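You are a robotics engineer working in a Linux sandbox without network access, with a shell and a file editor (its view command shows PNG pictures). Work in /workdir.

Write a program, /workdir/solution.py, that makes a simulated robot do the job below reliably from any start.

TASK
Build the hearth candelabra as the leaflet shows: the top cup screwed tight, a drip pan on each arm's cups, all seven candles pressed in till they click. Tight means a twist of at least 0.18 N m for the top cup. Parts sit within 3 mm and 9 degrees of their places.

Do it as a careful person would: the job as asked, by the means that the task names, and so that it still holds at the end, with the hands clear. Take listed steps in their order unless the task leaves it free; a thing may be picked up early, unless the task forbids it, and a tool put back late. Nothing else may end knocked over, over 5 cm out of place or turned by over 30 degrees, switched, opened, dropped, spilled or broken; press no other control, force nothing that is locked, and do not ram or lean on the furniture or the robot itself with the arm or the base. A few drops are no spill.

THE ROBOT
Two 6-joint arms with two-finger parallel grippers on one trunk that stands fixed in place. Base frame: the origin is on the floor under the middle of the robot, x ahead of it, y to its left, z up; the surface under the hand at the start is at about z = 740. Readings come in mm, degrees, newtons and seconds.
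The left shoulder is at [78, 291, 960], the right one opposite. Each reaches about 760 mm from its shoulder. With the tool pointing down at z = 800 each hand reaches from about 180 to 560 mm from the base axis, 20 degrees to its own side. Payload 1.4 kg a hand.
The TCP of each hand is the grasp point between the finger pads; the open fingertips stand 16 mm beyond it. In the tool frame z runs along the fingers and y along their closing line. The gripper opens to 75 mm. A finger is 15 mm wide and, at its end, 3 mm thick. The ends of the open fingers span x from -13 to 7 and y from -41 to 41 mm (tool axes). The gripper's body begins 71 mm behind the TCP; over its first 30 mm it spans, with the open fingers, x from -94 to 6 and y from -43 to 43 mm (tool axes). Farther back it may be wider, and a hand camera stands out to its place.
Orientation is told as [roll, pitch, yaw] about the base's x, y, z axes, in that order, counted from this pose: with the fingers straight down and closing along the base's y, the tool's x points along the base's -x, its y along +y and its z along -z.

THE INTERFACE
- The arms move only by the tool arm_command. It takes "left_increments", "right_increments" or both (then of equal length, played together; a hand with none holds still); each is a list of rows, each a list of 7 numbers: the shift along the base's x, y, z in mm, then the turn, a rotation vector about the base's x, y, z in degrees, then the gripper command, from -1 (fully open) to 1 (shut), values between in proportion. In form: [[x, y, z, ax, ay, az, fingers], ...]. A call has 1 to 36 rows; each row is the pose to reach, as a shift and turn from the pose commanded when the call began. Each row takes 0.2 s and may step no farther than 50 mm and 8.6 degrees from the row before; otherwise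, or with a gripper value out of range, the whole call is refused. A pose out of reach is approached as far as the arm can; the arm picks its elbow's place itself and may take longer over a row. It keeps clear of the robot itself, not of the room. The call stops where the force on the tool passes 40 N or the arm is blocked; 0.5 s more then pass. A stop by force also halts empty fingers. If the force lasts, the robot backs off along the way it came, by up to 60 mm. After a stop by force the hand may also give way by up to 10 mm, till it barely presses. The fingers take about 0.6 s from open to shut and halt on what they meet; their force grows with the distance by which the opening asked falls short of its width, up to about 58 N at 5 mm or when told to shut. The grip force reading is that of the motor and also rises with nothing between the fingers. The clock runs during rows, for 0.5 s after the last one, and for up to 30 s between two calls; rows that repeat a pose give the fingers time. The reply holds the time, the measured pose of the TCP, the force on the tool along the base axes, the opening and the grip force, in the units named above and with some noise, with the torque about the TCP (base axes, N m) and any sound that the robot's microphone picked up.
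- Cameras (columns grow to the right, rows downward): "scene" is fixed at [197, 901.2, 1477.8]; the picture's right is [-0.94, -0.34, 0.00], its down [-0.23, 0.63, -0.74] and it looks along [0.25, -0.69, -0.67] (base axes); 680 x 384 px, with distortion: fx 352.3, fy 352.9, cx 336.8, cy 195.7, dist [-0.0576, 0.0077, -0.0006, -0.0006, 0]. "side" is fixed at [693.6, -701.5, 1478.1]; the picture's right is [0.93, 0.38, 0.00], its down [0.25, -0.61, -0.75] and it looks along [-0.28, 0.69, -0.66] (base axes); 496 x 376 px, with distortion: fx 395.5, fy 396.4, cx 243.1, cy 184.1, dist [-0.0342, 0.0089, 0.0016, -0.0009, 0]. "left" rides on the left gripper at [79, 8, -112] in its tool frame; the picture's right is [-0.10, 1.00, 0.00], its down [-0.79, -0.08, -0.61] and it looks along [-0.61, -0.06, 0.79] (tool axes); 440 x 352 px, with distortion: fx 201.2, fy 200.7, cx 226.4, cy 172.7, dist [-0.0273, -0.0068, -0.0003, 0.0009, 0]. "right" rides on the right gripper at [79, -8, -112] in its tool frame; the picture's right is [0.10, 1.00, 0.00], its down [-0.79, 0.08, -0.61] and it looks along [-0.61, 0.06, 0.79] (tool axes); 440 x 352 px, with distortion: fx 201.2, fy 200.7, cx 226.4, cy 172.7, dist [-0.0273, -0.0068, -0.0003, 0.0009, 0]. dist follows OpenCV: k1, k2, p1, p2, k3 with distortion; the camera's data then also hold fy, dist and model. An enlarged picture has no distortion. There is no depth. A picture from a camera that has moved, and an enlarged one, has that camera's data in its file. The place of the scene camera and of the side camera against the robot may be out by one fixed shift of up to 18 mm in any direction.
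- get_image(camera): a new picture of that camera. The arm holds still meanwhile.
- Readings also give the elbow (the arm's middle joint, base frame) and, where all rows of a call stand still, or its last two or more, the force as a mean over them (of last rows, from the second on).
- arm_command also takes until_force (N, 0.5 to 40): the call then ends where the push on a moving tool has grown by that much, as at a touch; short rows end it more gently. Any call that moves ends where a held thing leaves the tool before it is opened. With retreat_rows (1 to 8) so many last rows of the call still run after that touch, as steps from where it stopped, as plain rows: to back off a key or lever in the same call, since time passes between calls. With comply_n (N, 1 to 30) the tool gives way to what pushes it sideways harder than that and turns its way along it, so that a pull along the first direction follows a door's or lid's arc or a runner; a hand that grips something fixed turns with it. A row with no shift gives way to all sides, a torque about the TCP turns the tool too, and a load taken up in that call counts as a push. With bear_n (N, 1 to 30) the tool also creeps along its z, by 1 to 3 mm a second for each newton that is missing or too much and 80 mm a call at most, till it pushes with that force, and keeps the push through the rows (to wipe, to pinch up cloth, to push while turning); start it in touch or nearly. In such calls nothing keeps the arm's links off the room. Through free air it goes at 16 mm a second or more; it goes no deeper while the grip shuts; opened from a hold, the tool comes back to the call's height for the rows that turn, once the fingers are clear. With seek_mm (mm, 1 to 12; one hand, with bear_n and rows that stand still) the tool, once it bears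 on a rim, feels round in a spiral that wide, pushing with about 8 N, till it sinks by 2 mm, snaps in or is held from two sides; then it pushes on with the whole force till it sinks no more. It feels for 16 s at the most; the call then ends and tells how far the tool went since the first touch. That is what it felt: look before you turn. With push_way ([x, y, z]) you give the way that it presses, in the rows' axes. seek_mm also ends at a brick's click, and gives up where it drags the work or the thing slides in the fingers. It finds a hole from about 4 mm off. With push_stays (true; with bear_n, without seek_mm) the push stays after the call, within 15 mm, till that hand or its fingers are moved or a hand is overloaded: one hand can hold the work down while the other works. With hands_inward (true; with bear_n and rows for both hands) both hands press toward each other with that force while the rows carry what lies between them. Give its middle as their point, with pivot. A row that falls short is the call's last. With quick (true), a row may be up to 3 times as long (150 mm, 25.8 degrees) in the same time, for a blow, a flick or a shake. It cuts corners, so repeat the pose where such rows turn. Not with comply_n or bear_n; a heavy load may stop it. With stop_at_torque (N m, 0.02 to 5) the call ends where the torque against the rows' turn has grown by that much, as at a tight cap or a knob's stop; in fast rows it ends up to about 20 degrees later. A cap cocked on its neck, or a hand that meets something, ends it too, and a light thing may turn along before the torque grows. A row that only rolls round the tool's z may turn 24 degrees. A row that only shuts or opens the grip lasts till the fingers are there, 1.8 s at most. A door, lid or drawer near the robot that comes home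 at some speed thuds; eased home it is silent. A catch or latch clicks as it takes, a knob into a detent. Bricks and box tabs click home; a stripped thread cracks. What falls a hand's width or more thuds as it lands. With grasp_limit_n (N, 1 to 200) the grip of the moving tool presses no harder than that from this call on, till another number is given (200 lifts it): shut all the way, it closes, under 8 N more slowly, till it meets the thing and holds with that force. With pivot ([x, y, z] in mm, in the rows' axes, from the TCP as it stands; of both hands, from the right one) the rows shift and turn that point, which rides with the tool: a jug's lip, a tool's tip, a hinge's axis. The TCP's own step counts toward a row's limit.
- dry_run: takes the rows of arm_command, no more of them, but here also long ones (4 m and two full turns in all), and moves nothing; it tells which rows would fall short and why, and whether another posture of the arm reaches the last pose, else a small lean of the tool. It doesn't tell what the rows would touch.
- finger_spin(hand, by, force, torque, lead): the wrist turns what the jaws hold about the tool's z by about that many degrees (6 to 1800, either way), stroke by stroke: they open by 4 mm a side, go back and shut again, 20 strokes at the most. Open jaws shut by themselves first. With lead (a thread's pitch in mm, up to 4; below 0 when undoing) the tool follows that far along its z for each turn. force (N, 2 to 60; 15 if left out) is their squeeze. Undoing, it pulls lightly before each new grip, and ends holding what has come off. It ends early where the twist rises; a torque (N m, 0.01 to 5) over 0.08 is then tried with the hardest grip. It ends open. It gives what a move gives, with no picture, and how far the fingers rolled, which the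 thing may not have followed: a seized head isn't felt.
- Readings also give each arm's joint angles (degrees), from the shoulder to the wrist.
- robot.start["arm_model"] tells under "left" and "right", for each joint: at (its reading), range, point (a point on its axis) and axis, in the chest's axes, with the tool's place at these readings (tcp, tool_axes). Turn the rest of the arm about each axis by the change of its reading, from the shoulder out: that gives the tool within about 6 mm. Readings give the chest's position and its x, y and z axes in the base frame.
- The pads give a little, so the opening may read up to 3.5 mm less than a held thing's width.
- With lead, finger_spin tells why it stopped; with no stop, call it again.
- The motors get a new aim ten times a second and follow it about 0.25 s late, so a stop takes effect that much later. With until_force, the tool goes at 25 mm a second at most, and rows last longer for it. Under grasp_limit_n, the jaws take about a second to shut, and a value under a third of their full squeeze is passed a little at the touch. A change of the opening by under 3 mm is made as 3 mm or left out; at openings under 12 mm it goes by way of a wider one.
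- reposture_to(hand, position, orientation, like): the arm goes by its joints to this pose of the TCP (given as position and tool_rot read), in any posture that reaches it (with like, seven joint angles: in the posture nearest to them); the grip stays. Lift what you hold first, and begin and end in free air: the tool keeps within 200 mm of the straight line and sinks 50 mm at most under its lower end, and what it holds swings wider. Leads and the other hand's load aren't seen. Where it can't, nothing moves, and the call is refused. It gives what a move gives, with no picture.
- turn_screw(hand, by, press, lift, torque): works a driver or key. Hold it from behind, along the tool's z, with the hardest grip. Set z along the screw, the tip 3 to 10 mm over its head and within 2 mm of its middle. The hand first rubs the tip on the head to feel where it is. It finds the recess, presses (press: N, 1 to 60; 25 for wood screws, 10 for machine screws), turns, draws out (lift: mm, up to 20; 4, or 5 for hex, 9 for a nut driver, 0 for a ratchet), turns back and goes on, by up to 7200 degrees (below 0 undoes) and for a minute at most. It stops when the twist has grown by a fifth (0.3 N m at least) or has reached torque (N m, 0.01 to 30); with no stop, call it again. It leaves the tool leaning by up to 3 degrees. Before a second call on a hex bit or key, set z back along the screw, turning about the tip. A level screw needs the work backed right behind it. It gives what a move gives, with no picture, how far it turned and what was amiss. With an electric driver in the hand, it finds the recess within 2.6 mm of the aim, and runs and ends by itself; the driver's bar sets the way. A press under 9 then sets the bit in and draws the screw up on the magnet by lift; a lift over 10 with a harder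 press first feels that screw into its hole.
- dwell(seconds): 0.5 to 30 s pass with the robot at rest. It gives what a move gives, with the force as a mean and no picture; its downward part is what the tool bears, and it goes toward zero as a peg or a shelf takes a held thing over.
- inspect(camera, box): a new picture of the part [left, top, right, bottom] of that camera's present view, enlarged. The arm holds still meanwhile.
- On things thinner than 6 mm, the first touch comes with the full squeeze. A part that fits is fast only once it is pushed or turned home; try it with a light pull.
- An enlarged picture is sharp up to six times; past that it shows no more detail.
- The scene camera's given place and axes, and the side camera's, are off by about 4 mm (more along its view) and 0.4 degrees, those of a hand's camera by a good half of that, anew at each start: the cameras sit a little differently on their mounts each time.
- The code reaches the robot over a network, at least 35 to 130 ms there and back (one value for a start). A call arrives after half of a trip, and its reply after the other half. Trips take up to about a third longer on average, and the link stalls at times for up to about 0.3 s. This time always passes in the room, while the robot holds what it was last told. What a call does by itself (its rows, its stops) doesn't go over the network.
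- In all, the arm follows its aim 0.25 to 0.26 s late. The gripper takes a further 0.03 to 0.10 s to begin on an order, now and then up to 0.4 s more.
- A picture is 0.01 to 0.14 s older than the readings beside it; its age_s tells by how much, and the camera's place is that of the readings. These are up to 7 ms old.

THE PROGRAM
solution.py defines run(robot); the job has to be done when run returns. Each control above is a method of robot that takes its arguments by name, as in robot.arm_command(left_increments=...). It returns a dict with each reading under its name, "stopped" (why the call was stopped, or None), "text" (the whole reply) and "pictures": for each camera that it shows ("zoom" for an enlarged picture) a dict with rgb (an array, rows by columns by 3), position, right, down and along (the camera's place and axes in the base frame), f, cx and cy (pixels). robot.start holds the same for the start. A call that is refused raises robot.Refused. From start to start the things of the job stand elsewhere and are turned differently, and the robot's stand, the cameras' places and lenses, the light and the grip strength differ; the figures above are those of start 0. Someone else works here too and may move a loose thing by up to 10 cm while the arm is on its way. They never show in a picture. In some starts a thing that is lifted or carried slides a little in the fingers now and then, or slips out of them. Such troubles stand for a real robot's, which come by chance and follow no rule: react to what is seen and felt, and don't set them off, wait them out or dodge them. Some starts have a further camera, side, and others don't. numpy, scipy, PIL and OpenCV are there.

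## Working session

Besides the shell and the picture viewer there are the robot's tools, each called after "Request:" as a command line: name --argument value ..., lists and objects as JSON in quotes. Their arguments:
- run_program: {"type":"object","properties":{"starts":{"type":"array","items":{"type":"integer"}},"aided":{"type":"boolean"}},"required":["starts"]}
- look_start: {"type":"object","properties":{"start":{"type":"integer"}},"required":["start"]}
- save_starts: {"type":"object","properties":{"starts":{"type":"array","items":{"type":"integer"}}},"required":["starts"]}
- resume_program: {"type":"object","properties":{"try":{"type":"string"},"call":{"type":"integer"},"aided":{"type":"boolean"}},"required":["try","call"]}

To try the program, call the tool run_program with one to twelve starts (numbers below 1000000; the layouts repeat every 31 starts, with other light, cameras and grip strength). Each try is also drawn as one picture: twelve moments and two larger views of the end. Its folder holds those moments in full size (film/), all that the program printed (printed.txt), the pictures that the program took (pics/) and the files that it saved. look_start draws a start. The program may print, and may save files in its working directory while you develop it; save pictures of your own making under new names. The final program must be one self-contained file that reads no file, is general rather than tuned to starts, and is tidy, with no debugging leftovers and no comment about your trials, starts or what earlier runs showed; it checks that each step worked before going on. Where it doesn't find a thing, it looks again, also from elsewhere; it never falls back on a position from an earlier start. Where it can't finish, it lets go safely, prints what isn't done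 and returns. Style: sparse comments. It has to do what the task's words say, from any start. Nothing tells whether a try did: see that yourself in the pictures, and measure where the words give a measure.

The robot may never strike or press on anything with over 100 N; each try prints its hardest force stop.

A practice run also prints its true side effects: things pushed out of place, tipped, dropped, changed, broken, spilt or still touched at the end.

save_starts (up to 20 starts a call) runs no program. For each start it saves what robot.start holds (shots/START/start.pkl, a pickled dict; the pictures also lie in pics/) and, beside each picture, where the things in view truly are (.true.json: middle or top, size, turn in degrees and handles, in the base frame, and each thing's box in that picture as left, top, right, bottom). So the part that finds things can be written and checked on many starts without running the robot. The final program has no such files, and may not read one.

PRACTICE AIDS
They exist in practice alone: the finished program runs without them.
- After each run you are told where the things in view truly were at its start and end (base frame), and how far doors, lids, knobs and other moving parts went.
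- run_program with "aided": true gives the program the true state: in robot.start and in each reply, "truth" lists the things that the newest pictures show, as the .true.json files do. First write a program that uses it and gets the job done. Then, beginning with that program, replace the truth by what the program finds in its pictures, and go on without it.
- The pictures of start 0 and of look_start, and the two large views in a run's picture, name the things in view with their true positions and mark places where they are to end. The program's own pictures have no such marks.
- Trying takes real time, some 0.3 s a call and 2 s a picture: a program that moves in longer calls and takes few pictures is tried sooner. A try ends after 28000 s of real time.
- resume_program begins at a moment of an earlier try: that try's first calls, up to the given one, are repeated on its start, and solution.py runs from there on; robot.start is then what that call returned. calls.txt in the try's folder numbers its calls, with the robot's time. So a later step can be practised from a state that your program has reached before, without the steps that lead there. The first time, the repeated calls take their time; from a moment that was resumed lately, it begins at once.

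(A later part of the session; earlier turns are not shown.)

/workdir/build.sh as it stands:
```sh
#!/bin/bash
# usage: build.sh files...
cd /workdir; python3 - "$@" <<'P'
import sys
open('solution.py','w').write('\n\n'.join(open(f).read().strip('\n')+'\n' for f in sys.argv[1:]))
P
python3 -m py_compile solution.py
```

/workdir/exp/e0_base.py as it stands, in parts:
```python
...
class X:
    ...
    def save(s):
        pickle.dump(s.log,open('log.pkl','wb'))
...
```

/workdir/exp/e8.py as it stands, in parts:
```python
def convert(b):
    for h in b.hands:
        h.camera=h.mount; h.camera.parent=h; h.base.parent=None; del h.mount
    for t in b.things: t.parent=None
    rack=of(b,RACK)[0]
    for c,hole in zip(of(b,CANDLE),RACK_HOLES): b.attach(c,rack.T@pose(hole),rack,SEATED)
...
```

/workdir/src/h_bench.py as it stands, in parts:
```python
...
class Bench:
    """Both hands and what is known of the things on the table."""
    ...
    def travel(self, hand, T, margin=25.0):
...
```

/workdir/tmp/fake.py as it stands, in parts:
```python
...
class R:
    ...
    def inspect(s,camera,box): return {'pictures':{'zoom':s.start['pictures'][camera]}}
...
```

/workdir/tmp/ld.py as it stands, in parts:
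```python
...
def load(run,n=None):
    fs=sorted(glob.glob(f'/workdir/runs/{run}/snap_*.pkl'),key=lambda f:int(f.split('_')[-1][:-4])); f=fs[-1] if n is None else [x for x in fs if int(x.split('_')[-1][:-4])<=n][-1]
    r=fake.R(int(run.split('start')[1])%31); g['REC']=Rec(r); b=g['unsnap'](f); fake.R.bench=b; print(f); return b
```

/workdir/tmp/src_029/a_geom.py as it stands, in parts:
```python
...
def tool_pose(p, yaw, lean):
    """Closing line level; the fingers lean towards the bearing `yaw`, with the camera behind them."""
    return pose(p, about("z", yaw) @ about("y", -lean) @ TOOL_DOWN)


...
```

```bash
cd /workdir && cat src/d_parts.py src/i_scan.py
```

```text
# ---------------------------------------------------------------- the parts and the gripper

TABLE = 740.0
ROD_TOP, ROSETTE_TOP, SLEEVE_HEIGHT, HUB_HEIGHT = 174.0, 36.0, 28.0, 14.0
FLANGE_TOP, SOCKET_TOP, SOCKET_FLOOR = 16.0, 40.0, 18.0
CUP_TOP, CUP_FLOOR, CUP_RADIUS = 41.0, 19.0, 15.7
ARM_SPANS = {"long arm": 135.0, "medium arm": 105.0, "short arm": 75.0}
RACK_HOLES = [vec(52 * i - 78, 52 * j - 26, 6) for i in range(4) for j in range(2)]
FINGER_ROOM = 16.0
ANY_SPIN = range(0, 360, 12)
LEANS = [*range(-60, 61, 5), *range(70, 181, 10)]


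def socket_outline(top):
    return [(13, top - 0.5), (12.5, top), (11.25, top), (10.25, top - 1), (10.25, top - 22), (0, top - 22)]


def arm_solids(span):
    solids = [Turned([(7.2, 0), (13.5, 0), (13.5, HUB_HEIGHT), (7.2, HUB_HEIGHT)], hexagon=True)]
    for end in (-1, 1):
        at = (end * span, 0, 0)
        solids += [block((end * 13.5, end * (span - 8)), (-5.65, 5.65), (1.5, 12.2), "x"),
                   Turned([(0, 0), (9, 0), (9, 14), (0, 14)], at, plain=(1, 2)),
                   Turned([(0, 14), (18, 14), (18, FLANGE_TOP), (0, FLANGE_TOP)], at),
                   Turned([(0, FLANGE_TOP), (13, FLANGE_TOP)] + socket_outline(SOCKET_TOP), at, brass=True)]
    return solids


def hub_solids(span):
    """An arm of which only the middle shows edges."""
    solids = arm_solids(span)[:1]
    for end in (-1, 1):
        solids += [block((end * 13.5, end * 34), (-5.65, 5.65), (1.5, 12.2), "x"),
                   block((end * (span - 13), end * (span + 13)), (-13, 13), (0, SOCKET_TOP))]
    return solids


# The fingers come down `room` wider than the part. With a `skew` they turn it into line as they shut.
Grasp = collections.namedtuple("Grasp", "pose width cost room skew", defaults=(FINGER_ROOM, np.eye(4)))


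def grasp(point, width, lean, depth, yaw=0.0, across=0.0, cost=0.0):
    """A hold on a part whose `point` lies `depth` mm beyond the TCP; a steep tool has the best view."""
    return Grasp(tool_pose(point, yaw, lean) @ pose((-across, 0, -depth)), width, cost + min(abs(lean) / 30, 2) ** 2)


def arm_grasps(span):
    """Holds on the bar and across the hub; those are poor from which the near cup hides the rod."""
    rod, solids = np.linspace((0, 30, -10), (0, 30, -140), 14), arm_solids(span)
    grasps = [grasp((x, 0, 9), 12, lean, 10, cost=abs(x - 30) / 40) for x in (-30, 27, 36) for lean in range(-30, 46, 5)]
    grasps += [grasp((0, 0, 9), 27, lean, 10, yaw, cost=5) for yaw in (-30, 30) for lean in range(0, 46, 5)]
    return [g._replace(cost=g.cost + 1.5 * hidden(rod, apply(g.pose, (80, 0, -112)), solids).mean()) for g in grasps]


def round_grasps(width, length, z, depth):
    """Holds on the side of a round part at a height, and on its ends."""
    ends = [Grasp(spun(spin) @ pose((0, 0, length / 2), about("x", side)) @ pose((0, 0, -6)), length, 4.0)
            for side in (-90, 90) for spin in (0, 6)]
    return [grasp((0, 0, z), width, lean, depth) for lean in LEANS] + ends


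def with_skews(grasps):
    """Adds holds with which a part that lies far off and askew is still reached."""
    def skewed(g, angle):
        at = apply(g.pose, (0, 0, 6))
        return g._replace(cost=g.cost + 6, room=30.0, skew=pose(at, about("x", angle)) @ pose(-at))
    return grasps + [skewed(g, angle) for g in grasps if 0.6 < abs(g.pose[2, 2]) < 0.8 for angle in (-25, 25)]


class Kind:
    """A sort of part: its shape, the spins about its z that leave it alike, the tilts it rests at, its grasps.

    Its `core` is the piece by which it is measured in the hand."""

    def __init__(self, name, solids, spins=ANY_SPIN, tilts=(0,), weight=0.0, grasps=(), core=None):
        self.core = Kind(name, core, spins) if core else self
        self.name, self.solids, self.spins, self.round = name, solids, spun(spins), spins is ANY_SPIN
        self.tilts, self.weight, self.grasps = tilts, weight, sorted(grasps, key=lambda g: g.cost)
        self.skin = np.concatenate([e[:, :3] for s in solids for e in s.edges(vec(1e4, 0, 0), 9.0)])
        self.middle = vec(0, 0, self.skin[:, 2].max() / 2)
        self.radius = np.hypot(self.skin[:, 0], self.skin[:, 1]).max()
        self.patches = [s for s in solids if s.brass] or solids
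        self.spot = sum(self.patches[0].bounds()) / 2


FOOT = Kind("foot", [
    Turned([(0, 0), (67.3, 0), (70, 2.7), (70, 25.7), (0, 25.7)], plain=(1,)),
    Turned([(0, 25.7), (23.85, 25.7), (23.85, 27.5), (12, ROSETTE_TOP), (0, ROSETTE_TOP)], brass=True, plain=(3,)),
    Turned([(0, ROSETTE_TOP), (7, ROSETTE_TOP), (7, 153), (4.85, 159), (0, 159)], hexagon=True),
    Turned([(0, 159), (3.9, 159), (3.9, ROD_TOP - 1), (2.95, ROD_TOP), (0, ROD_TOP)])],
    range(0, 360, 60), weight=14.0, grasps=[grasp((0, 0, 122), 14, lean, 0, 30) for lean in range(0, 71, 5)])
SLEEVE = Kind("sleeve", [
    Turned([(8.5, 0), (12, 0), (12.5, 0.5), (12.5, 27.5), (12, SLEEVE_HEIGHT), (8.5, SLEEVE_HEIGHT)], brass=True)],
    tilts=(0, 90), weight=0.6, grasps=with_skews(round_grasps(25, SLEEVE_HEIGHT, 16, 6)))
CUP = Kind("top cup", [
    Turned([(4.2, 0), (15.2, 0), (15.7, 0.5), (15.7, 16.5), (15.2, 17), (13, 17)] + socket_outline(CUP_TOP)
           + [(0, 17), (4.2, 17)], brass=True)],
    tilts=(0, 90, 180), weight=1.3, grasps=with_skews(round_grasps(31, CUP_TOP, 12, 8)))
PAN = Kind("drip pan", [
    Turned([(13.7, 0), (25.2, 0), (26, 0.8), (26, 10), (24.45, 10), (22.5, 7.5), (17, 7.5), (15.5, 9), (13.7, 9)],
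           brass=True)],
    tilts=(0, 180), weight=0.9,
    grasps=[grasp((0, 0, 5), 52, lean, 13, across=np.clip(lean / 10, -4, 4)) for lean in range(-30, 51, 5)])
CANDLE = Kind("candle", [Turned([(0, 0), (7.5, 0), (10, 4), (10, 88), (3, 96), (0, 96)])],
              tilts=(0, 90), weight=0.3,
              grasps=[grasp((0, 0, 70), 20, lean, 2 if abs(lean) < 40 else 6) for lean in LEANS if lean < 145])
ARMS = [Kind(name, arm_solids(span), (0, 180), weight=1.3 + span / 50, grasps=arm_grasps(span), core=hub_solids(span))
        for name, span in ARM_SPANS.items()]
RACK = Kind("rack", [block((-100, 100), (-48, 48), (0, 28), "xyz")], (0, 180))
FULL_RACK = Kind("full rack", RACK.solids + [Turned(CANDLE.solids[0].outline, hole) for hole in RACK_HOLES], (0, 180))
INVENTORY = {RACK: 1, FOOT: 1, **dict.fromkeys(ARMS, 1), CUP: 1, PAN: 6, SLEEVE: 3, CANDLE: 7}

# Sections of a finger: z, its back edge's x, and how far its inner and outer faces lie outside the opening.
FINGER = np.array([(16, -5, 0, 3), (2, -18, 0, 5.5), (-11, -29, 0, 7.6), (-39, -62, 1, 19.5), (-54, -99, 3, 27),
                   (-72, -99, 4.5, 31)], float)
FINGER_OUTLINE = [[(6, 3, 14.7), (6, 7.6, -11), (6, 19.85, -40.3)], [(6, 0.3, 15.7), (6, 2.5, 15.7)],
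                  [(5.5, 0, 15.7), (-4.6, 0, 15.7), (-17.3, 0, 1.8), (-33, 0, -22.3)]]


@functools.lru_cache(None)
def gripper_solids(width):
    """What of the gripper the hand camera sees; the fingers' outline holds at full opening."""
    solids = [block((-99, 9), (-width / 2 - 31, width / 2 + 31), (-190, -58))]
    for sign in (-1, 1):
        def place(points):
            return (np.array(points, float) + [0, width / 2, 0]) * [1, sign, 1]
        rings = [[(x, y, z) for x in (back, 6) for y in (inner, outer)] for z, back, inner, outer in FINGER]
        solids += [Convex(place(rings[0] + rings[1] + rings[2]), map(place, FINGER_OUTLINE)),
                   Convex(place(rings[2] + rings[3] + rings[4] + rings[5]))]
    return solids


@functools.lru_cache(None)
def gripper_spheres(side, width):
    """Centres (tool frame) and radii of spheres that cover the gripper with some room to spare."""
    balls = []
    for z in (16, 9, 2, -6, -14, -24, -34, -44, -54, -66):
        back, inner, outer = (np.interp(-z, -FINGER[:, 0], FINGER[:, k]) for k in (1, 2, 3))
        for x in np.linspace(back, 6, int((6 - back) / 11) + 2):
            balls += [(x, s * (width / 2 + y), z, max(0, -z / 25)) for s in (-1, 1) for y in (inner, outer)]
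    balls += [(x, y, -81, 14) for x in np.linspace(-85, -3, 7) for y in np.linspace(-36, 36, 6)]
    balls += [(-85, 0, -98, 22), (84, 8 * SIDE[side], -120, 21)] + [(-44, 0, z, 35) for z in range(-100, -170, -20)]
    balls += [(x, 8 * SIDE[side], -122, 10) for x in range(-10, 75, 10)]
    return np.array(balls, float)


def camera_mount(side):
    s = SIDE[side]
    u, _, vt = np.linalg.svd(np.array([[-0.0977 * s, 0.9952, 0], [-0.7871, -0.0773 * s, -0.612],
                                       [-0.609, -0.0598 * s, 0.7909]]).T)
    return pose((79.5, 7.8 * s, -112.2), u @ vt)
# ---------------------------------------------------------------- finding things on the table

COLOURS = {"wood": [RACK, FULL_RACK], "brass": [FOOT, *ARMS, CUP, PAN, SLEEVE], "pale": [CANDLE]}
AREAS = {"wood": (3000, 40000), "brass": (200, 9000), "pale": (250, 5000)}
# From where to look: the bearing (outward) and distance from the shoulder, the height, the tool's turn and its lean.
OUTLOOKS = [(20, 340, 1050, 0, 15), (0, 340, 980, 40, 0), (-30, 300, 980, 75, -15), (-30, 260, 980, 30, 0),
            (-30, 460, 980, -40, 15), (30, 380, 1020, 40, 15), (-5, 440, 1000, 0, 15), (-45, 300, 980, 10, 0),
            (-25, 500, 1030, 0, 30), (15, 220, 980, 0, 0), (5, 460, 1010, -25, 25), (-20, 380, 1100, 0, 30)]


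def in_sight(hand, pic, kind, T):
    """The share of a thing that is in the picture and not behind the gripper."""
    points = apply(T, kind.skin)
    return np.mean(pic.sees(points) & ~hidden(points, pic.eye, gripper_solids(round(hand.width)), hand.pose))


def resting_poses(kind, tilt, pic, pixel):
    """A thing's poses, all round, with its most striking spot on a pixel."""
    period = 360 if tilt == 90 or kind in ARMS else 360 // len(kind.spins)
    for yaw in (0,) if kind.round and tilt != 90 else range(0, period, 10):
        T = resting(kind, pose((0, 0, 0), about("z", yaw) @ about("y", tilt)))
        spot = apply(T, kind.spot)
        yield shifted(T, pic.on_level(pixel, spot[2]) - spot)


def agreement(pic, mask, solids, T, blockers):
    """How well the patches of a mask and some solids cover each other."""
    model, shown = cover(pic, [(solids, T)]), mask.astype(np.uint8)
    cv2.drawContours(shown, cv2.findContours(shown, cv2.RETR_EXTERNAL, cv2.CHAIN_APPROX_SIMPLE)[0], -1, 1, -1)
    near = morph(model, cv2.MORPH_DILATE, min(8 * pic.scale(T[:3, 3]), 30)) & ~cover(pic, blockers)
    return (near & model & (shown > 0)).sum() / ((near & (model | (shown > 0))).sum() + 1)


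def best_match(bench, hand, pic, colour, choices):
    """The (kind, fit) that explains a picture best among choices of (kind, poses), or None."""
    blockers, masks = bench.blockers(hand, pic), colour_masks(pic, hand.table_tint)
    shape, rough = ~masks["table"], []
    occupied = morph(shape, cv2.MORPH_DILATE, 4).astype(np.float32)
    for kind, poses in choices:
        found = [(score * sample(occupied, pic.project(points[pic.sees(points)])[None]).mean() ** 2, T, kind)
                 for score, T in search(pic, kind.solids, poses, 60 if colour == "wood" else 15, blockers, 3)
                 for points in [apply(T, kind.skin)] if pic.sees(points).any()]
        rough += sorted(found, key=lambda item: -item[0])[:1]
    best, most = None, 0
    for _, T, kind in sorted(rough, key=lambda item: -item[0])[:5]:
        spread = bench.belief.spread(hand.camera.errors(apply(T, kind.spot)))
        spread += np.diag(vec(4, 4, 0, 6 * (kind is PAN), 6 * (kind is PAN), 4) ** 2)
        fit = locate(pic, kind.solids, T, kind.spot, spread, blockers, kind.round, 10)
        agreed = [agreement(pic, shape, kind.solids, fit.T, blockers),
                  agreement(pic, shape if colour == "wood" else masks[colour], kind.patches, fit.T, blockers)]
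        say("    match", kind.name, round(T[2, 2]), _, fit.support, *agreed)
        if fit.support > (0.58 if colour == "wood" else 0.45) and min(agreed) > 0.7 and fit.support + sum(agreed) > most:
            best, most = (RACK if kind is FULL_RACK else kind, fit), fit.support + sum(agreed)
    return best


def identify(bench, hand, wide, pixel, colour):
    """Looks closely at a patch of colour, and adds the thing that it turns out to be."""
    pic = hand.zoom([wide.on_level(pixel, TABLE + 20)], 150 if colour == "wood" else 65)
    kinds = [kind for kind in COLOURS[colour] if kind is not ARMS[1]]
    match = pic and best_match(bench, hand, pic, colour, [(kind, list(resting_poses(kind, tilt, wide, pixel)))
                                                          for kind in kinds for tilt in kind.tilts])
    if match and match[0] in ARMS:
        cup = match[1].T @ pose(match[0].spot)
        choices = [(kind, cup @ spun((-4, -2, 0, 2, 4)) @ pose(-kind.spot)) for kind in ARMS]
        choices = [(kind, poses) for kind, poses in choices if in_sight(hand, wide, kind, poses[2]) > 0.85]
        pic = choices and hand.zoom(apply(choices[0][1][2], choices[0][0].skin), 15)
        match = pic and best_match(bench, hand, pic, colour, choices)
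    if not match or match[0] not in bench.missing() or in_sight(hand, wide, match[0], match[1].T) < 0.6:
        return
    kind, fit = match
    thing = bench.add(kind, resting(kind, fit.T), sigma=MOVED + ON_TABLE)
    terms = against(thing, hand.camera, apply(thing.pose, kind.spot))
    if not bench.believe(pic, terms, thing.pose, kind.spot, fit):
        # A pan may lie propped on something.
        bench.belief.doubt(thing, JOLTED * (kind is PAN), 1.0)
        if not bench.believe(pic, terms, thing.pose, kind.spot, fit):
            bench.forget(thing)
    if kind is RACK and thing in bench.things:
        count_candles(bench, hand, thing)
    say("  found", kind.name, thing in bench.things, thing.middle)


def count_candles(bench, hand, rack):
    eye = apply(inv(rack.pose), hand.camera.pose[:3, 3])
    for hole in sorted(RACK_HOLES, key=lambda hole: np.linalg.norm(hole - eye)):
        T = rack.pose @ pose(hole)
        if CANDLE in bench.missing() and all(apart(t.pose, T) > 15 for t in bench.things):
            candle = bench.add(CANDLE, T, rack, SEATED)
            if not bench.measure(hand, candle, least=0.55):
                bench.forget(candle)


def scan(bench, hand):
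    """Takes a wide picture, forgets the things that are gone from it and looks for those that are missing."""
    pic = hand.view()
    gripper = morph(cover(pic, bench.blockers(hand, pic)[:1]), cv2.MORPH_DILATE, 4)
    if hand.table_tint is None:
        x, y, _ = np.moveaxis(pic.on_level(np.dstack(np.indices(gripper.shape)[::-1]), TABLE), 2, 0)
        hand.table_tint = np.median(tints(pic)[~gripper & (np.abs(x - 450) < 150) & (np.abs(y) < 450)], 0)
    masks = colour_masks(pic, hand.table_tint)
    table = morph(masks["table"], cv2.MORPH_OPEN, 2) & ~gripper
    for thing in [t for t in bench.things if t.parent is None and in_sight(hand, pic, t.kind, t.pose) > 0.6]:
        if deviation(bench.belief.spread(against(thing, hand.camera, thing.middle))) > 3:
            bench.measure(hand, thing)
            pic.T = hand.camera.pose
        own = cover(pic, [(thing.kind.solids, thing.pose)]) & ~gripper
        bare = (own & table).sum() / (own.sum() + 1)
        if bare > 0.3 and not any(t.seat for t in bench.things if t.root is thing):
            if bare > 0.7 or not bench.measure(hand, thing, unsettled(thing)):
                bench.forget(thing)
            pic.T = hand.camera.pose
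    for rack in bench.of(RACK):
        if in_sight(hand, pic, RACK, raised(rack.pose, 70)) > 0.6:
            count_candles(bench, hand, rack)
    inside, cut = filled(pic, [b for b in blobs(table) if len(b) > 400][:1]), gripper.copy()
    cut[[0, -1]] = cut[:, [0, -1]] = True
    for colour, kinds in COLOURS.items():
        if colour == "pale" and (bench.table_edges is None or RACK in bench.missing()):
            break
        racked = [(CANDLE.solids, rack.pose @ pose(hole)) for rack in bench.of(RACK) for hole in RACK_HOLES]
        known = cover(pic, bench.blockers(hand, pic) + racked * (colour == "pale"))
        mask = morph(masks[colour], cv2.MORPH_CLOSE, 8 if colour == "wood" else 1)
        for blob in blobs(mask & ~morph(known, cv2.MORPH_DILATE, 3)):
            area = len(blob) / pic.scale(pic.on_level(blob.mean(0), TABLE)) ** 2
            if (set(kinds) & bench.missing() and AREAS[colour][0] < area < AREAS[colour][1]
                    and share(inside, blob) > 0.4 and share(cut, blob) < 0.01
                    and share(cover(pic, bench.blockers(hand, pic)[1:]), blob) < 0.5):
                say("  seed", colour, pic.on_level(blob.mean(0), TABLE + 15), area)
                identify(bench, hand, pic, blob.mean(0), colour)
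                pic.T = hand.camera.pose
    if deviation(bench.belief.spread(hand.camera.errors(pic.on_level(pic.centre, TABLE)))) < 12:
        return [(pic, table, masks["pale"] & ~gripper)]
    return []


def chart(bench, views):
    """Finds the table's edges, and puts up sloping walls where something pale, like the leaflet, stands at its back."""
    cells = np.dstack([*np.meshgrid(np.arange(100, 900, 10), np.arange(-900, 1000, 10)), np.full((190, 80), TABLE)])
    table, blocked = np.zeros((2, 190, 80), bool)
    for pic, table_pixels, pale in views:
        known = morph(cover(pic, [(t.kind.solids, t.pose) for t in bench.things]), cv2.MORPH_DILATE, 8)
        for grid, mask in ((table, table_pixels), (blocked, morph(pale & ~known, cv2.MORPH_OPEN, 2))):
            grid |= pic.sees(cells) & (sample(mask.astype(np.float32), pic.project(cells)) > 0.9)
    if not blobs(table):
        raise Trouble("the table isn't found")
    columns, rows = blobs(table)[0].T
    bench.table_edges = ConvexHull(cells[rows, columns, :2]).equations
    behind = cells[morph(blocked & ~table, cv2.MORPH_OPEN, 1) & (cells[..., 0] > 600)]
    for y in range(-600, 801, 50):
        strip = behind[np.abs(behind[:, 1] - y) <= 25, 0]
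        if len(strip):
            bench.walls.append((pose((strip.min(), y, TABLE), about("y", 20)) @ pose((150, 0, 0)), vec(150, 25, 260), 0.0))


def look_from(bench, hand, outlook):
    azimuth, radius, height, yaw, lean = outlook
    p = shoulder(hand.side) * [1, 1, 0] + radius * heading(azimuth * SIDE[hand.side]) + height * UP
    T = tool_pose(p, (azimuth + yaw) * SIDE[hand.side], lean)
    bench.park(bench.other(hand))
    if not bench.is_free(hand, T, 25):
        return []
    hand.opening = 75.0
    bench.travel(hand, T)
    return scan(bench, hand)


def survey(bench, hands):
    """Looks from one place after another as long as something is missing; the first time it also charts the table."""
    first, views = bench.table_edges is None, []
    for batch in (OUTLOOKS[:4], OUTLOOKS[4:8], OUTLOOKS[8:]):
        for hand, outlook in itertools.product(hands, batch):
            if bench.missing() or first and outlook in OUTLOOKS[:4]:
                views += look_from(bench, hand, outlook)
    if first:
        chart(bench, views)


def look_round(bench, thing, loose):
    """Measures a thing from other places, till it is seen."""
    skin, options = apply(thing.pose, thing.kind.skin), []
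    for hand, yaw, lean in itertools.product(bench.hands, (0, -40, 40), (0, 20, 40, 60)):
        T = tool_pose(thing.middle, bearing(thing.middle - shoulder(hand.side)) + yaw, lean) @ pose((-30, 0, -130))
        if bench.is_free(hand, T, 25):
            eye = apply(T, hand.camera.T[:3, 3])
            behind = [hidden(skin, eye, t.kind.solids, t.pose) for t in bench.things if t is not thing]
            options.append((np.any(behind, 0).mean() + 0.1 * (hand is not bench.hands[0]), hand, T))
    for _, hand, T in sorted(options, key=lambda option: option[0])[:3]:
        bench.park(bench.other(hand))
        bench.travel(hand, T)
        if bench.measure(hand, thing, loose):
            return True
    return False
```

```bash
cd /workdir && ls -d runs/025* && for d in runs/025*; do ls $d/pics | tail -2; done; ls tmp | head -100; cat shots/0/pics/*scene.true.json | python3 -c "
import json,sys
d=json.load(sys.stdin); print(d.keys())
for t in d['things']:
    if 'leaf' in t['name'] or 'foot' in t['name']: print(t)
"
```

```text
runs/025_start39
runs/025_start40
runs/025_start43
runs/025_start48
090_left.json
090_left.png
111_left.json
111_left.png
087_left.json
087_left.png
084_left.json
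084_left.png
D.pkl
a.png
b.png
c1.py
c2.py
c3.py
cal.py
calls.py
cam.pkl
col.py
d1.py
dev.py
dims.py
e1.py
e2.py
e3.py
e4.py
edges.pkl
edges.py
ev.py
fake.py
far.py
fits.py
idn.pkl
idn.py
kin0.py
lay.py
ld.py
look.py
m0.png
m1.png
m2.png
m3.png
models.py
mont.py
nn.sh
pit.py
reh.txt
rehearse.py
rk.py
sheet.py
slid.py
sol.py
src_028
src_029
st.py
st2.pkl
st2.py
sub.py
t1.py
t10.py
t2.py
t3.py
t4.py
t5.py
t6.py
t7.py
t8.py
t9.py
tilt.py
tr.py
truth.py
w1.txt
w2.py
why.py
dict_keys(['time_s', 'things'])
{'name': 'candelabra foot', 'centre': [483.0, 116.0, 827.0], 'size': [140.0, 140.0, 174.0], 'yaw': 91.0, 'tilt': 0, 'foot_top_z': [740.0, 914.0], 'box': [313, 146, 358, 206]}
```

```bash
cd /workdir && cat src/f_hand.py src/g_space.py
```

```text
# ---------------------------------------------------------------- one arm with its gripper and camera

FRICTION = vec(0.42, 1.6, 1.45, 1.6, 1.25, 0.72)
SAG = vec(0, 0.25, 0.15, 0.1, 0, 0)
STIFFNESS = vec(1300, 1300, 1300, 175, 175, 175)
SHAKE = FRICTION * [1, 1, -1, 1, 1, 1]
BIAS_LIMIT = vec(0.25, 0.7, 0.7, 1.0, 1.0, 0.5)
PLAY = vec(0.15, 0.15, 0.15, 0.25, 0.25, 0.25)


class Trouble(Exception):
    """A step did not go as it should."""


def reading(reply, side):
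    R = Rotation.from_euler("xyz", reply[side + "_tool_rot"], degrees=True).as_matrix()
    return pose(reply[side + "_position"], R @ TOOL_DOWN)


def swings(first, last, count):
    return np.repeat(np.linspace(first, last, count) * (-1.0) ** np.arange(count), 2)


class Hand:
    """Poses are in the table's frame; `q` holds the joint angles as the motors read them."""

    def __init__(self, robot, belief, side):
        self.robot, self.belief, self.side = robot, belief, side
        self.offsets, self.play = Offsets(), Offsets()
        self.base, self.camera = Frame(pose(shoulder(side))), Frame(camera_mount(side), self)
        belief.doubt(self.offsets, vec(0.3, 1, 1, 3, 2, 3))
        belief.doubt(self.play, PLAY)
        belief.doubt(self.base, vec(8, 8, 8, 0.6, 0.6, 0.5))
        belief.doubt(self.camera, vec(2.5, 2.5, 2.5, 0.2, 0.2, 0.2))
        self.command = reading(robot.start, side)
        self.q = joints_for(side, self.command)
        self.width, self.opening = robot.start[side + "_gripper_width"], 75.0
        self.held, self.held_width = None, 0.0
        self.bias, self.reply, self.heard = np.zeros(6), robot.start, ""
        self.lens, self.table_tint = robot.start["pictures"][side], None

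    # -- geometry

    @property
    def stand(self):
        return self.base.T @ pose(-shoulder(self.side))

    def links(self, q):
        origins, axes, T = links(self.side, q + self.offsets.value + self.play.value)
        stand = self.stand
        return apply(stand, origins), axes @ stand[:3, :3].T, stand @ T

    def joints(self, T):
        return joints_for(self.side, inv(self.stand) @ T) - self.offsets.value - self.play.value

    @property
    def pose(self):
        return self.links(self.q)[2]

    def spheres(self, q, width, load=None):
        """Spheres (x, y, z, radius) round the gripper, wrist and forearm, and round points held in the tool frame."""
        origins, axes, T = self.links(q)
        own = gripper_spheres(self.side, round(width))
        if load is not None:
            own = np.r_[own, np.c_[load, np.zeros(len(load))]]
        arm = np.r_[[(0, 0, 0, 0, 1, 0)] * 2, [(0, 0, 0, 1 - k, k, 0) for k in (0, 0.5, 1)],
                    [(0, 0, 1 - k, k, 0, 0) for k in np.arange(6) / 6]] @ origins
        arm[..., :2, :] += axes[..., 4:5, :] * [[25], [55]]
        centres = np.concatenate([apply(T, own[:, :3]), arm], -2)
        radii = np.r_[own[:, 3], [38] * 2, [42] * 3, [45] * 6]
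        return np.concatenate([centres, np.broadcast_to(radii[:, None], centres.shape[:-1] + (1,))], -1)

    def errors(self, point):
        joints = twists(*self.links(self.q)[:2], point)
        return [(self.offsets, joints), (self.play, joints)] + self.base.errors(point)

    # -- calls

    def call(self, control, **arguments):
        reply = getattr(self.robot, control)(**arguments)
        self.heard += str(reply.get("heard") or "")
        return reply

    def take(self, reply):
        self.reply, self.width = reply, reply[self.side + "_gripper_width"]
        q = joints_for(self.side, reading(reply, self.side))
        keep = np.exp(-np.abs(q - self.q) / 8 - np.minimum(np.abs(q - self.q), 0.3))
        self.play.value = self.play.value * keep
        self.belief.doubt(self.play, PLAY * np.sqrt(1 - keep ** 2), keep)
        self.q = q
        fell_short = "out of reach" in reply["text"]
        if reply["stopped"] or fell_short:
            self.command = reading(reply, self.side)
        if self.dropped:
            raise Trouble(f"the {self.held.kind.name} slipped out of the fingers")
        if fell_short:
            self.resync()
            raise Trouble(f"the {self.side} arm is at the end of its reach")

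    @property
    def dropped(self):
        return self.held is not None and self.width < self.held_width / 2

    def droop(self, q, weight):
        """How far the joints give to a downward load at the tool."""
        origins, axes, T = links(self.side, q)
        return -weight * np.cross(axes, T[..., None, :3, 3] - origins)[..., 2] / STIFFNESS

    def send(self, aims, push=0.0, **options):
        """Plays joint aims as rows, allowing for the load and a downward push; False where they stop at a torque."""
        weight = (self.held.kind.weight if self.held else 0.0) - push
        aims = np.clip([q - SAG - self.bias - self.droop(q, weight) for q in aims], *JOINT_RANGE.T)
        poses = list(links(self.side, aims)[2])
        while poses:
            rows, start, last = [], self.command, self.command
            while poses and len(rows) < 36 and (not rows or np.linalg.norm(rows[-1][3:6]) < 150):
                step = twist_to(last, np.zeros(3), poses[0])
                excess = max(np.linalg.norm(step[:3]) / 100, np.linalg.norm(step[3:]) / 20)
                last = displaced(last, np.zeros(3), step / excess) if excess > 1 else poses.pop(0)
                rows.append([*map(float, twist_to(start, np.zeros(3), last)), 1 - self.opening / 37.5])
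            reply = self.call("arm_command", **{self.side + "_increments": rows}, quick=True, **options)
            self.command = last
            self.take(reply)
            if reply["stopped"] and "stop_at_torque" in options:
                return False
            if reply["stopped"]:
                raise Trouble(f"the {self.side} arm was stopped: {reply['stopped']}")
        return True

    def resync(self):
        """Restates the commanded pose, which a row that fell short changes without notice."""
        angles = Rotation.from_matrix(self.command[:3, :3] @ TOOL_DOWN).as_euler("xyz", degrees=True)
        with contextlib.suppress(self.robot.Refused):
            self.take(self.call("reposture_to", hand=self.side, position=self.command[:3, 3].tolist(),
                                orientation=angles.tolist(), like=self.reply[self.side + "_joint angles"]))

    def follow(self, path, rest=2, **options):
        """Runs along joint positions, leading each joint by its friction."""
        path = np.array([self.q, *path])
        lead = 0.82 * FRICTION * np.clip(np.diff(path, axis=0) / 0.02, -1, 1)
        aims = list(path[1:] + lead)
        return self.send(aims + [aims[-1]] * rest + [path[-1]], **options)

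    def line(self, T, step=8.0):
        """Joint positions along the straight way to a pose, as far as the arm reaches."""
        start = self.pose
        shift, spin = T[:3, 3] - start[:3, 3], rotvec_of(T[:3, :3] @ start[:3, :3].T)
        count = int(max(np.linalg.norm(shift), 3 * np.linalg.norm(spin)) / step) + 1
        path = (self.joints(pose(start[:3, 3] + k * shift, turn(k * spin) @ start[:3, :3]))
                for k in np.arange(1, count + 1) / count)
        return list(itertools.takewhile(lambda q: joint_margin(q) > -0.5, path)) or [self.q]

    def slide(self, T, step=8.0, **options):
        return self.follow(self.line(T, step), **options)

    def settle(self, T, tolerance=1.0, tries=3, vigour=1.4):
        """Shakes the joints loose round a pose, ever less, so that friction leaves them close to it."""
        for _ in range(tries):
            q = self.joints(T)
            if joint_margin(q) < -0.5:
                raise Trouble("a pose is out of reach")
            self.send([q + k * SHAKE for k in swings(vigour, 0.6, 8)] + [q])
            self.bias = np.clip(self.bias + 0.5 * (self.q - q), -BIAS_LIMIT, BIAS_LIMIT)
            if apart(self.pose, T) < tolerance:
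                break

    def reach(self, T, tolerance, step=8.0):
        self.slide(T, step)
        if tolerance < apart(self.pose, T) < 22:
            self.settle(T, tolerance, 2)
        if apart(self.pose, T) > 15:
            raise Trouble("something is in the hand's way")

    def fingers(self, opening, **options):
        self.opening = float(np.clip(opening, 0, 75))
        rows = [[0, 0, 0, 0, 0, 0, 1 - self.opening / 37.5]] * 3
        self.take(self.call("arm_command", **{self.side + "_increments": rows}, **options))

    # -- pictures

    def view(self):
        return self.placed(self.call("get_image", camera=self.side)["pictures"][self.side])

    def zoom(self, points, margin):
        """An enlarged picture round some points, or None where they are out of view."""
        p = apply(inv(self.camera.pose), points)
        size = vec(*np.shape(self.lens["rgb"])[1::-1])
        uv = vec(self.lens["cx"], self.lens["cy"]) + self.lens["f"] * p[:, :2] / np.maximum(p[:, 2:], 1)
        inside = (p[:, 2] > 20) & ((uv > 0) & (uv < size)).all(1)
        if inside.mean() < 0.3:
            return None
        p, uv = p[inside], uv[inside]
        middle, room = (uv.min(0) + uv.max(0)) / 2, np.ptp(uv, axis=0) + 2 * margin * self.lens["f"] / p[:, 2].mean()
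        room = size * np.clip((room / size).max(), 1 / 6, 0.995)
        corner = np.clip(middle - room / 2, 0, size - room - 0.5)
        reply = self.call("inspect", camera=self.side, box=[float(v) for v in (*corner, *(corner + room))])
        return self.placed(reply["pictures"]["zoom"])

    def placed(self, data):
        pic = Picture(data)
        pic.T = self.camera.pose
        return pic
# ---------------------------------------------------------------- clearance and routes

FAR = 40.0
LEVER = vec(7, 7, 6, 4, 3.5, 2.2)
PLATE = [block((-133, 133), (-455, 455), (-38, 38))], pose((42, 0, 822))
STAND = [(PLATE[1], PLATE[0][0].bounds()[1], 0.0), (pose((0, 0, 1200)), vec(0, 0, 350), 55.0)]
STAND += [(pose(shoulder(side) - 30 * UP), vec(0, 0, 80), 62.0) for side in SIDE]


class Space:
    """Obstacles as boxes with rounded upright edges: (pose, half sizes, radius)."""

    def __init__(self, things, extra=()):
        self.boxes = STAND + list(extra)
        for thing in things:
            for solid in thing.kind.solids:
                low, high = solid.bounds()
                radius = solid.radius if isinstance(solid, Turned) else 0.0
                self.boxes.append((thing.pose @ pose((low + high) / 2), (high - low) / 2 - [radius, radius, 0], radius))
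        self.middles = np.array([T[:3, 3] for T, _, _ in self.boxes])
        self.extents = np.array([np.abs(T[:3, :3]) @ (half + [r, r, 0]) for T, half, r in self.boxes]) + FAR

    def clearance(self, spheres):
        """The least gap for each set of spheres (x, y, z, radius); fingertips may come nearer to the table."""
        flat = spheres.reshape(-1, 4)
        x, y, z, r = flat.T.copy()
        gap = np.minimum((z - r - TABLE) * np.where(r < 0.5, 4, 1), FAR)
        low, high = vec(*((c - r).min() for c in (x, y, z))), vec(*((c + r).max() for c in (x, y, z)))
        for i in np.flatnonzero(((self.middles + self.extents > low) & (self.middles - self.extents < high)).all(1)):
            (T, half, radius), middle, extent = self.boxes[i], self.middles[i], self.extents[i]
            k = np.flatnonzero(np.abs(x - middle[0]) - r < extent[0])
            k = k[(np.abs(y[k] - middle[1]) - r[k] < extent[1]) & (np.abs(z[k] - middle[2]) - r[k] < extent[2])]
            dx, dy, above = (np.abs((flat[k, :3] - middle) @ T[:3, :3]) - half).T
            side = np.hypot(np.maximum(dx, 0), np.maximum(dy, 0)) + np.minimum(np.maximum(dx, dy), 0) - radius
            distance = np.hypot(np.maximum(side, 0), np.maximum(above, 0)) + np.minimum(np.maximum(side, above), 0)
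            gap[k] = np.minimum(gap[k], distance - r[k])
        return gap.reshape(spheres.shape[:-1]).min(-1)


def between(a, b, step):
    """Joint positions after a up to b, about `step` mm apart at the tool."""
    count = int(np.linalg.norm((b - a) * LEVER) / step) + 1
    return list(a + (b - a) * np.arange(1, count + 1)[:, None] / count)


def waypoints(hand, goal, count, rng):
    ends, poses = [hand.pose, hand.links(goal)[2]], []
    for T in ends:
        poses += [shifted(T, UP * rise) @ pose((0, 0, -back))
                  for rise, back in ((25, 0), (60, 0), (120, 0), (200, 0), (0, 50), (30, 110))]
    for _ in range(count):
        k = rng.choice([0, 1, rng.random()])
        p = ends[0][:3, 3] * (1 - k) + ends[1][:3, 3] * k + rng.normal(0, 70, 3)
        p[2] = rng.uniform(TABLE + 90, TABLE + 360)
        R = ends[round(k)][:3, :3]
        if rng.random() < 0.6:
            R = tool_pose(p, bearing(p - shoulder(hand.side)) + rng.normal(0, 35), rng.uniform(0, 70))[:3, :3]
        poses.append(pose(p, R))
    lifted = [q - vec(0, up, 0, 0, 0, 0) for q in (hand.q, goal) for up in (5, 12, 24)]
    return [q for q in [*lifted, *hand.joints(np.array(poses))] if joint_margin(q) > 3]


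def route(hand, goal, space, margin):
    """Joint positions that lead to the goal and keep the margin, except close to both ends; None if there are none."""
    load = apply(hand.held.T, hand.held.kind.skin) if hand.held else None
    width = max(hand.width, hand.opening)
    ends = hand.spheres(np.array([hand.q, goal]), width, load)
    at_ends = space.clearance(ends) - 1.5

    def free(qs):
        spheres = hand.spheres(np.array(qs), width, load)
        away = np.linalg.norm(spheres[:, None, :4, :3] - ends[:, :4, :3], axis=3).max(2)
        return space.clearance(spheres) > np.minimum(margin, (at_ends + 0.2 * np.maximum(away - 25, 0)).min(1))

    rng = np.random.default_rng(0)
    for count in (30, 150):
        extra = waypoints(hand, goal, count, rng)
        nodes = np.array([hand.q, goal] + [q for q, ok in zip(extra, free(extra + [goal])) if ok])
        cost, checked = np.linalg.norm((nodes[:, None] - nodes) * LEVER, axis=2) + 30, set()
        for _ in range(10 * count):
            before = dijkstra(cost, indices=1, return_predecessors=True)[1]
            if before[0] < 0:
                break
            chain = [0]
            while chain[-1] != 1:
                chain.append(before[chain[-1]])
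            for a, b in zip(chain, chain[1:]):
                if (a, b) not in checked and not free(between(nodes[a], nodes[b], 14)).all():
                    cost[a, b] = cost[b, a] = 0
                    break
                checked.add((a, b))
            else:
                return nodes[chain]
    return None
```

```bash
cd /workdir && cat tmp/sheet.py | head -30; python3 - <<'P'
from PIL import Image
import glob
ims=[]
for d in sorted(glob.glob('runs/025*')):
    f=sorted(glob.glob(d+'/pics/*.png'))
    print(d,f[-3:])
    ims.append(Image.open(f[-1]).convert('RGB'))
w,h=ims[0].size; print(w,h)
S=Image.new('RGB',(2*w,2*h))
for i,m in enumerate(ims): S.paste(m,((i%2)*w,(i//2)*h))
S.save('tmp/a.png')
P
```

```text
import sys,cv2,numpy as np
def sheet(ims,cols,out='/workdir/tmp/a.png',size=None,labels=None):
    if size is None: size=(max(i.shape[1] for i in ims),max(i.shape[0] for i in ims))
    L=[]
    for n,i in enumerate(ims):
        k=min(size[0]/i.shape[1],size[1]/i.shape[0])
        j=cv2.resize(i,None,fx=k,fy=k,interpolation=cv2.INTER_CUBIC if k>1 else cv2.INTER_AREA) if abs(k-1)>1e-6 else i
        if j.ndim==2: j=np.dstack([j]*3)
        c=np.zeros((size[1],size[0],3),np.uint8); c[:j.shape[0],:j.shape[1]]=j[:size[1],:size[0]]
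        if labels: cv2.putText(c,str(labels[n]),(3,14),0,0.45,(255,255,0),1,cv2.LINE_AA)
        L.append(c)
    while len(L)%cols: L.append(np.zeros_like(L[0]))
    cv2.imwrite(out,np.vstack([np.hstack(L[i:i+cols]) for i in range(0,len(L),cols)])[...,::-1])
runs/025_start39 ['runs/025_start39/pics/081_zoom.png', 'runs/025_start39/pics/083_zoom.png', 'runs/025_start39/pics/090_left.png']
runs/025_start40 ['runs/025_start40/pics/106_zoom.png', 'runs/025_start40/pics/107_zoom.png', 'runs/025_start40/pics/111_left.png']
runs/025_start43 ['runs/025_start43/pics/079_right.png', 'runs/025_start43/pics/080_zoom.png', 'runs/025_start43/pics/087_left.png']
runs/025_start48 ['runs/025_start48/pics/075_right.png', 'runs/025_start48/pics/077_zoom.png', 'runs/025_start48/pics/084_left.png']
440 352
```

View /workdir/tmp/a.png

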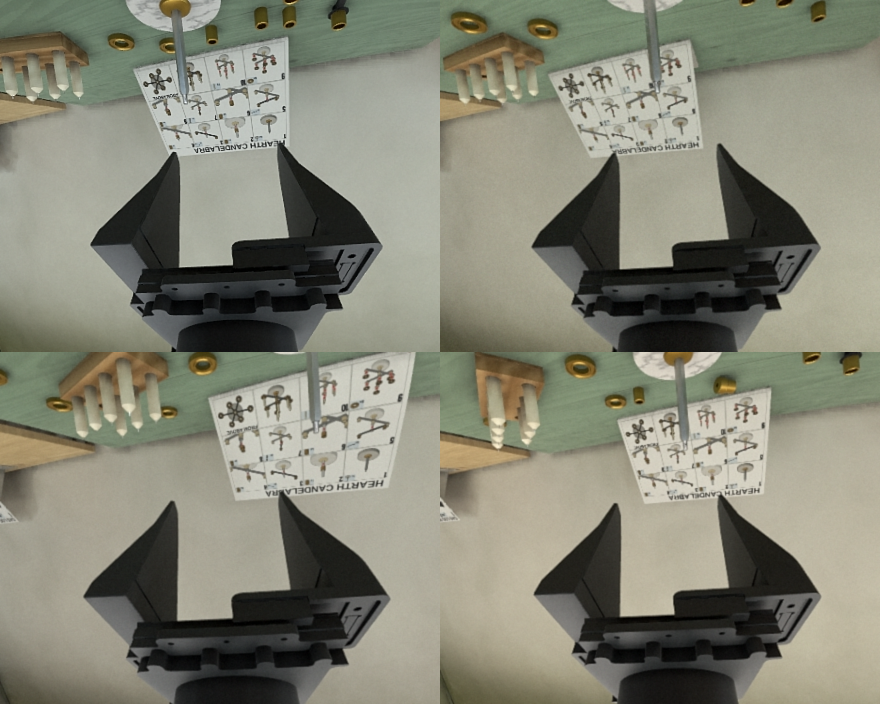

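```bash
cd /workdir && ls exp; cat runs/025_start39/calls.txt | tail -6 | cut -c1-300; cat runs/025_start39/pics/090_left.json; tail -25 exp/e17.py 2>/dev/null; grep -l leaf exp/*
```

```text
dev_base.py
e0_base.py
e1.py
e10.py
e11.py
e12.py
e13.py
e14.py
e15.py
e16.py
e17.py
e2.py
e3.py
e4.py
e5.py
e6.py
e7.py
e8.py
e9.py
72 65.6 s inspect
73 71.1 s arm_command
74 71.9 s reposture_to
75 78.9 s arm_command
76 79.7 s reposture_to
77 79.7 s get_image
{"position": [193.7, 136.4, 987.5], "right": [0.2357, 0.9657, 0.1089], "down": [-0.144, -0.0761, 0.9867], "along": [0.9611, -0.2482, 0.1211], "f": 201.2, "cx": 226.4, "cy": 172.7, "fy": 200.7, "dist": [-0.0273, -0.0068, -0.0003, 0.0009, 0], "model": "radial", "age_s": 0.028}def main(robot):
    b=Bench(robot)
    for h in b.hands: say('calib',b.calibrate(h))
    survey(b,b.hands,True)
    say('missing',[k.name for k in b.missing()]); snap(b); print('missing',[k.name for k in b.missing()])
    h=b.hands[0]; b.park(b.hands[1]); b.travel(h,tool_pose((330,100,1000),-10,60)); pic=h.view()
    m=colour_masks(pic,h.table_tint)
```

```bash
cd /workdir && cat > exp/e18.py <<'P'
def main(robot):
    b=Bench(robot)
    h=b.hands[0]; b.travel(h,tool_pose((330,120,1010),-8,60))
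    rows=[]
    for y in (10,98):
        rows.append(np.hstack([robot.inspect(camera='left',box=[x,y,x+110,y+88])['pictures']['zoom']['rgb'] for x in (100,210,320)]))
    cv2.imwrite('mosaic.png',np.vstack(rows)[::-1,::-1,::-1].copy())
P
./build.sh src/*.py exp/dev_base.py exp/e18.py
```

```text
(no output)
```

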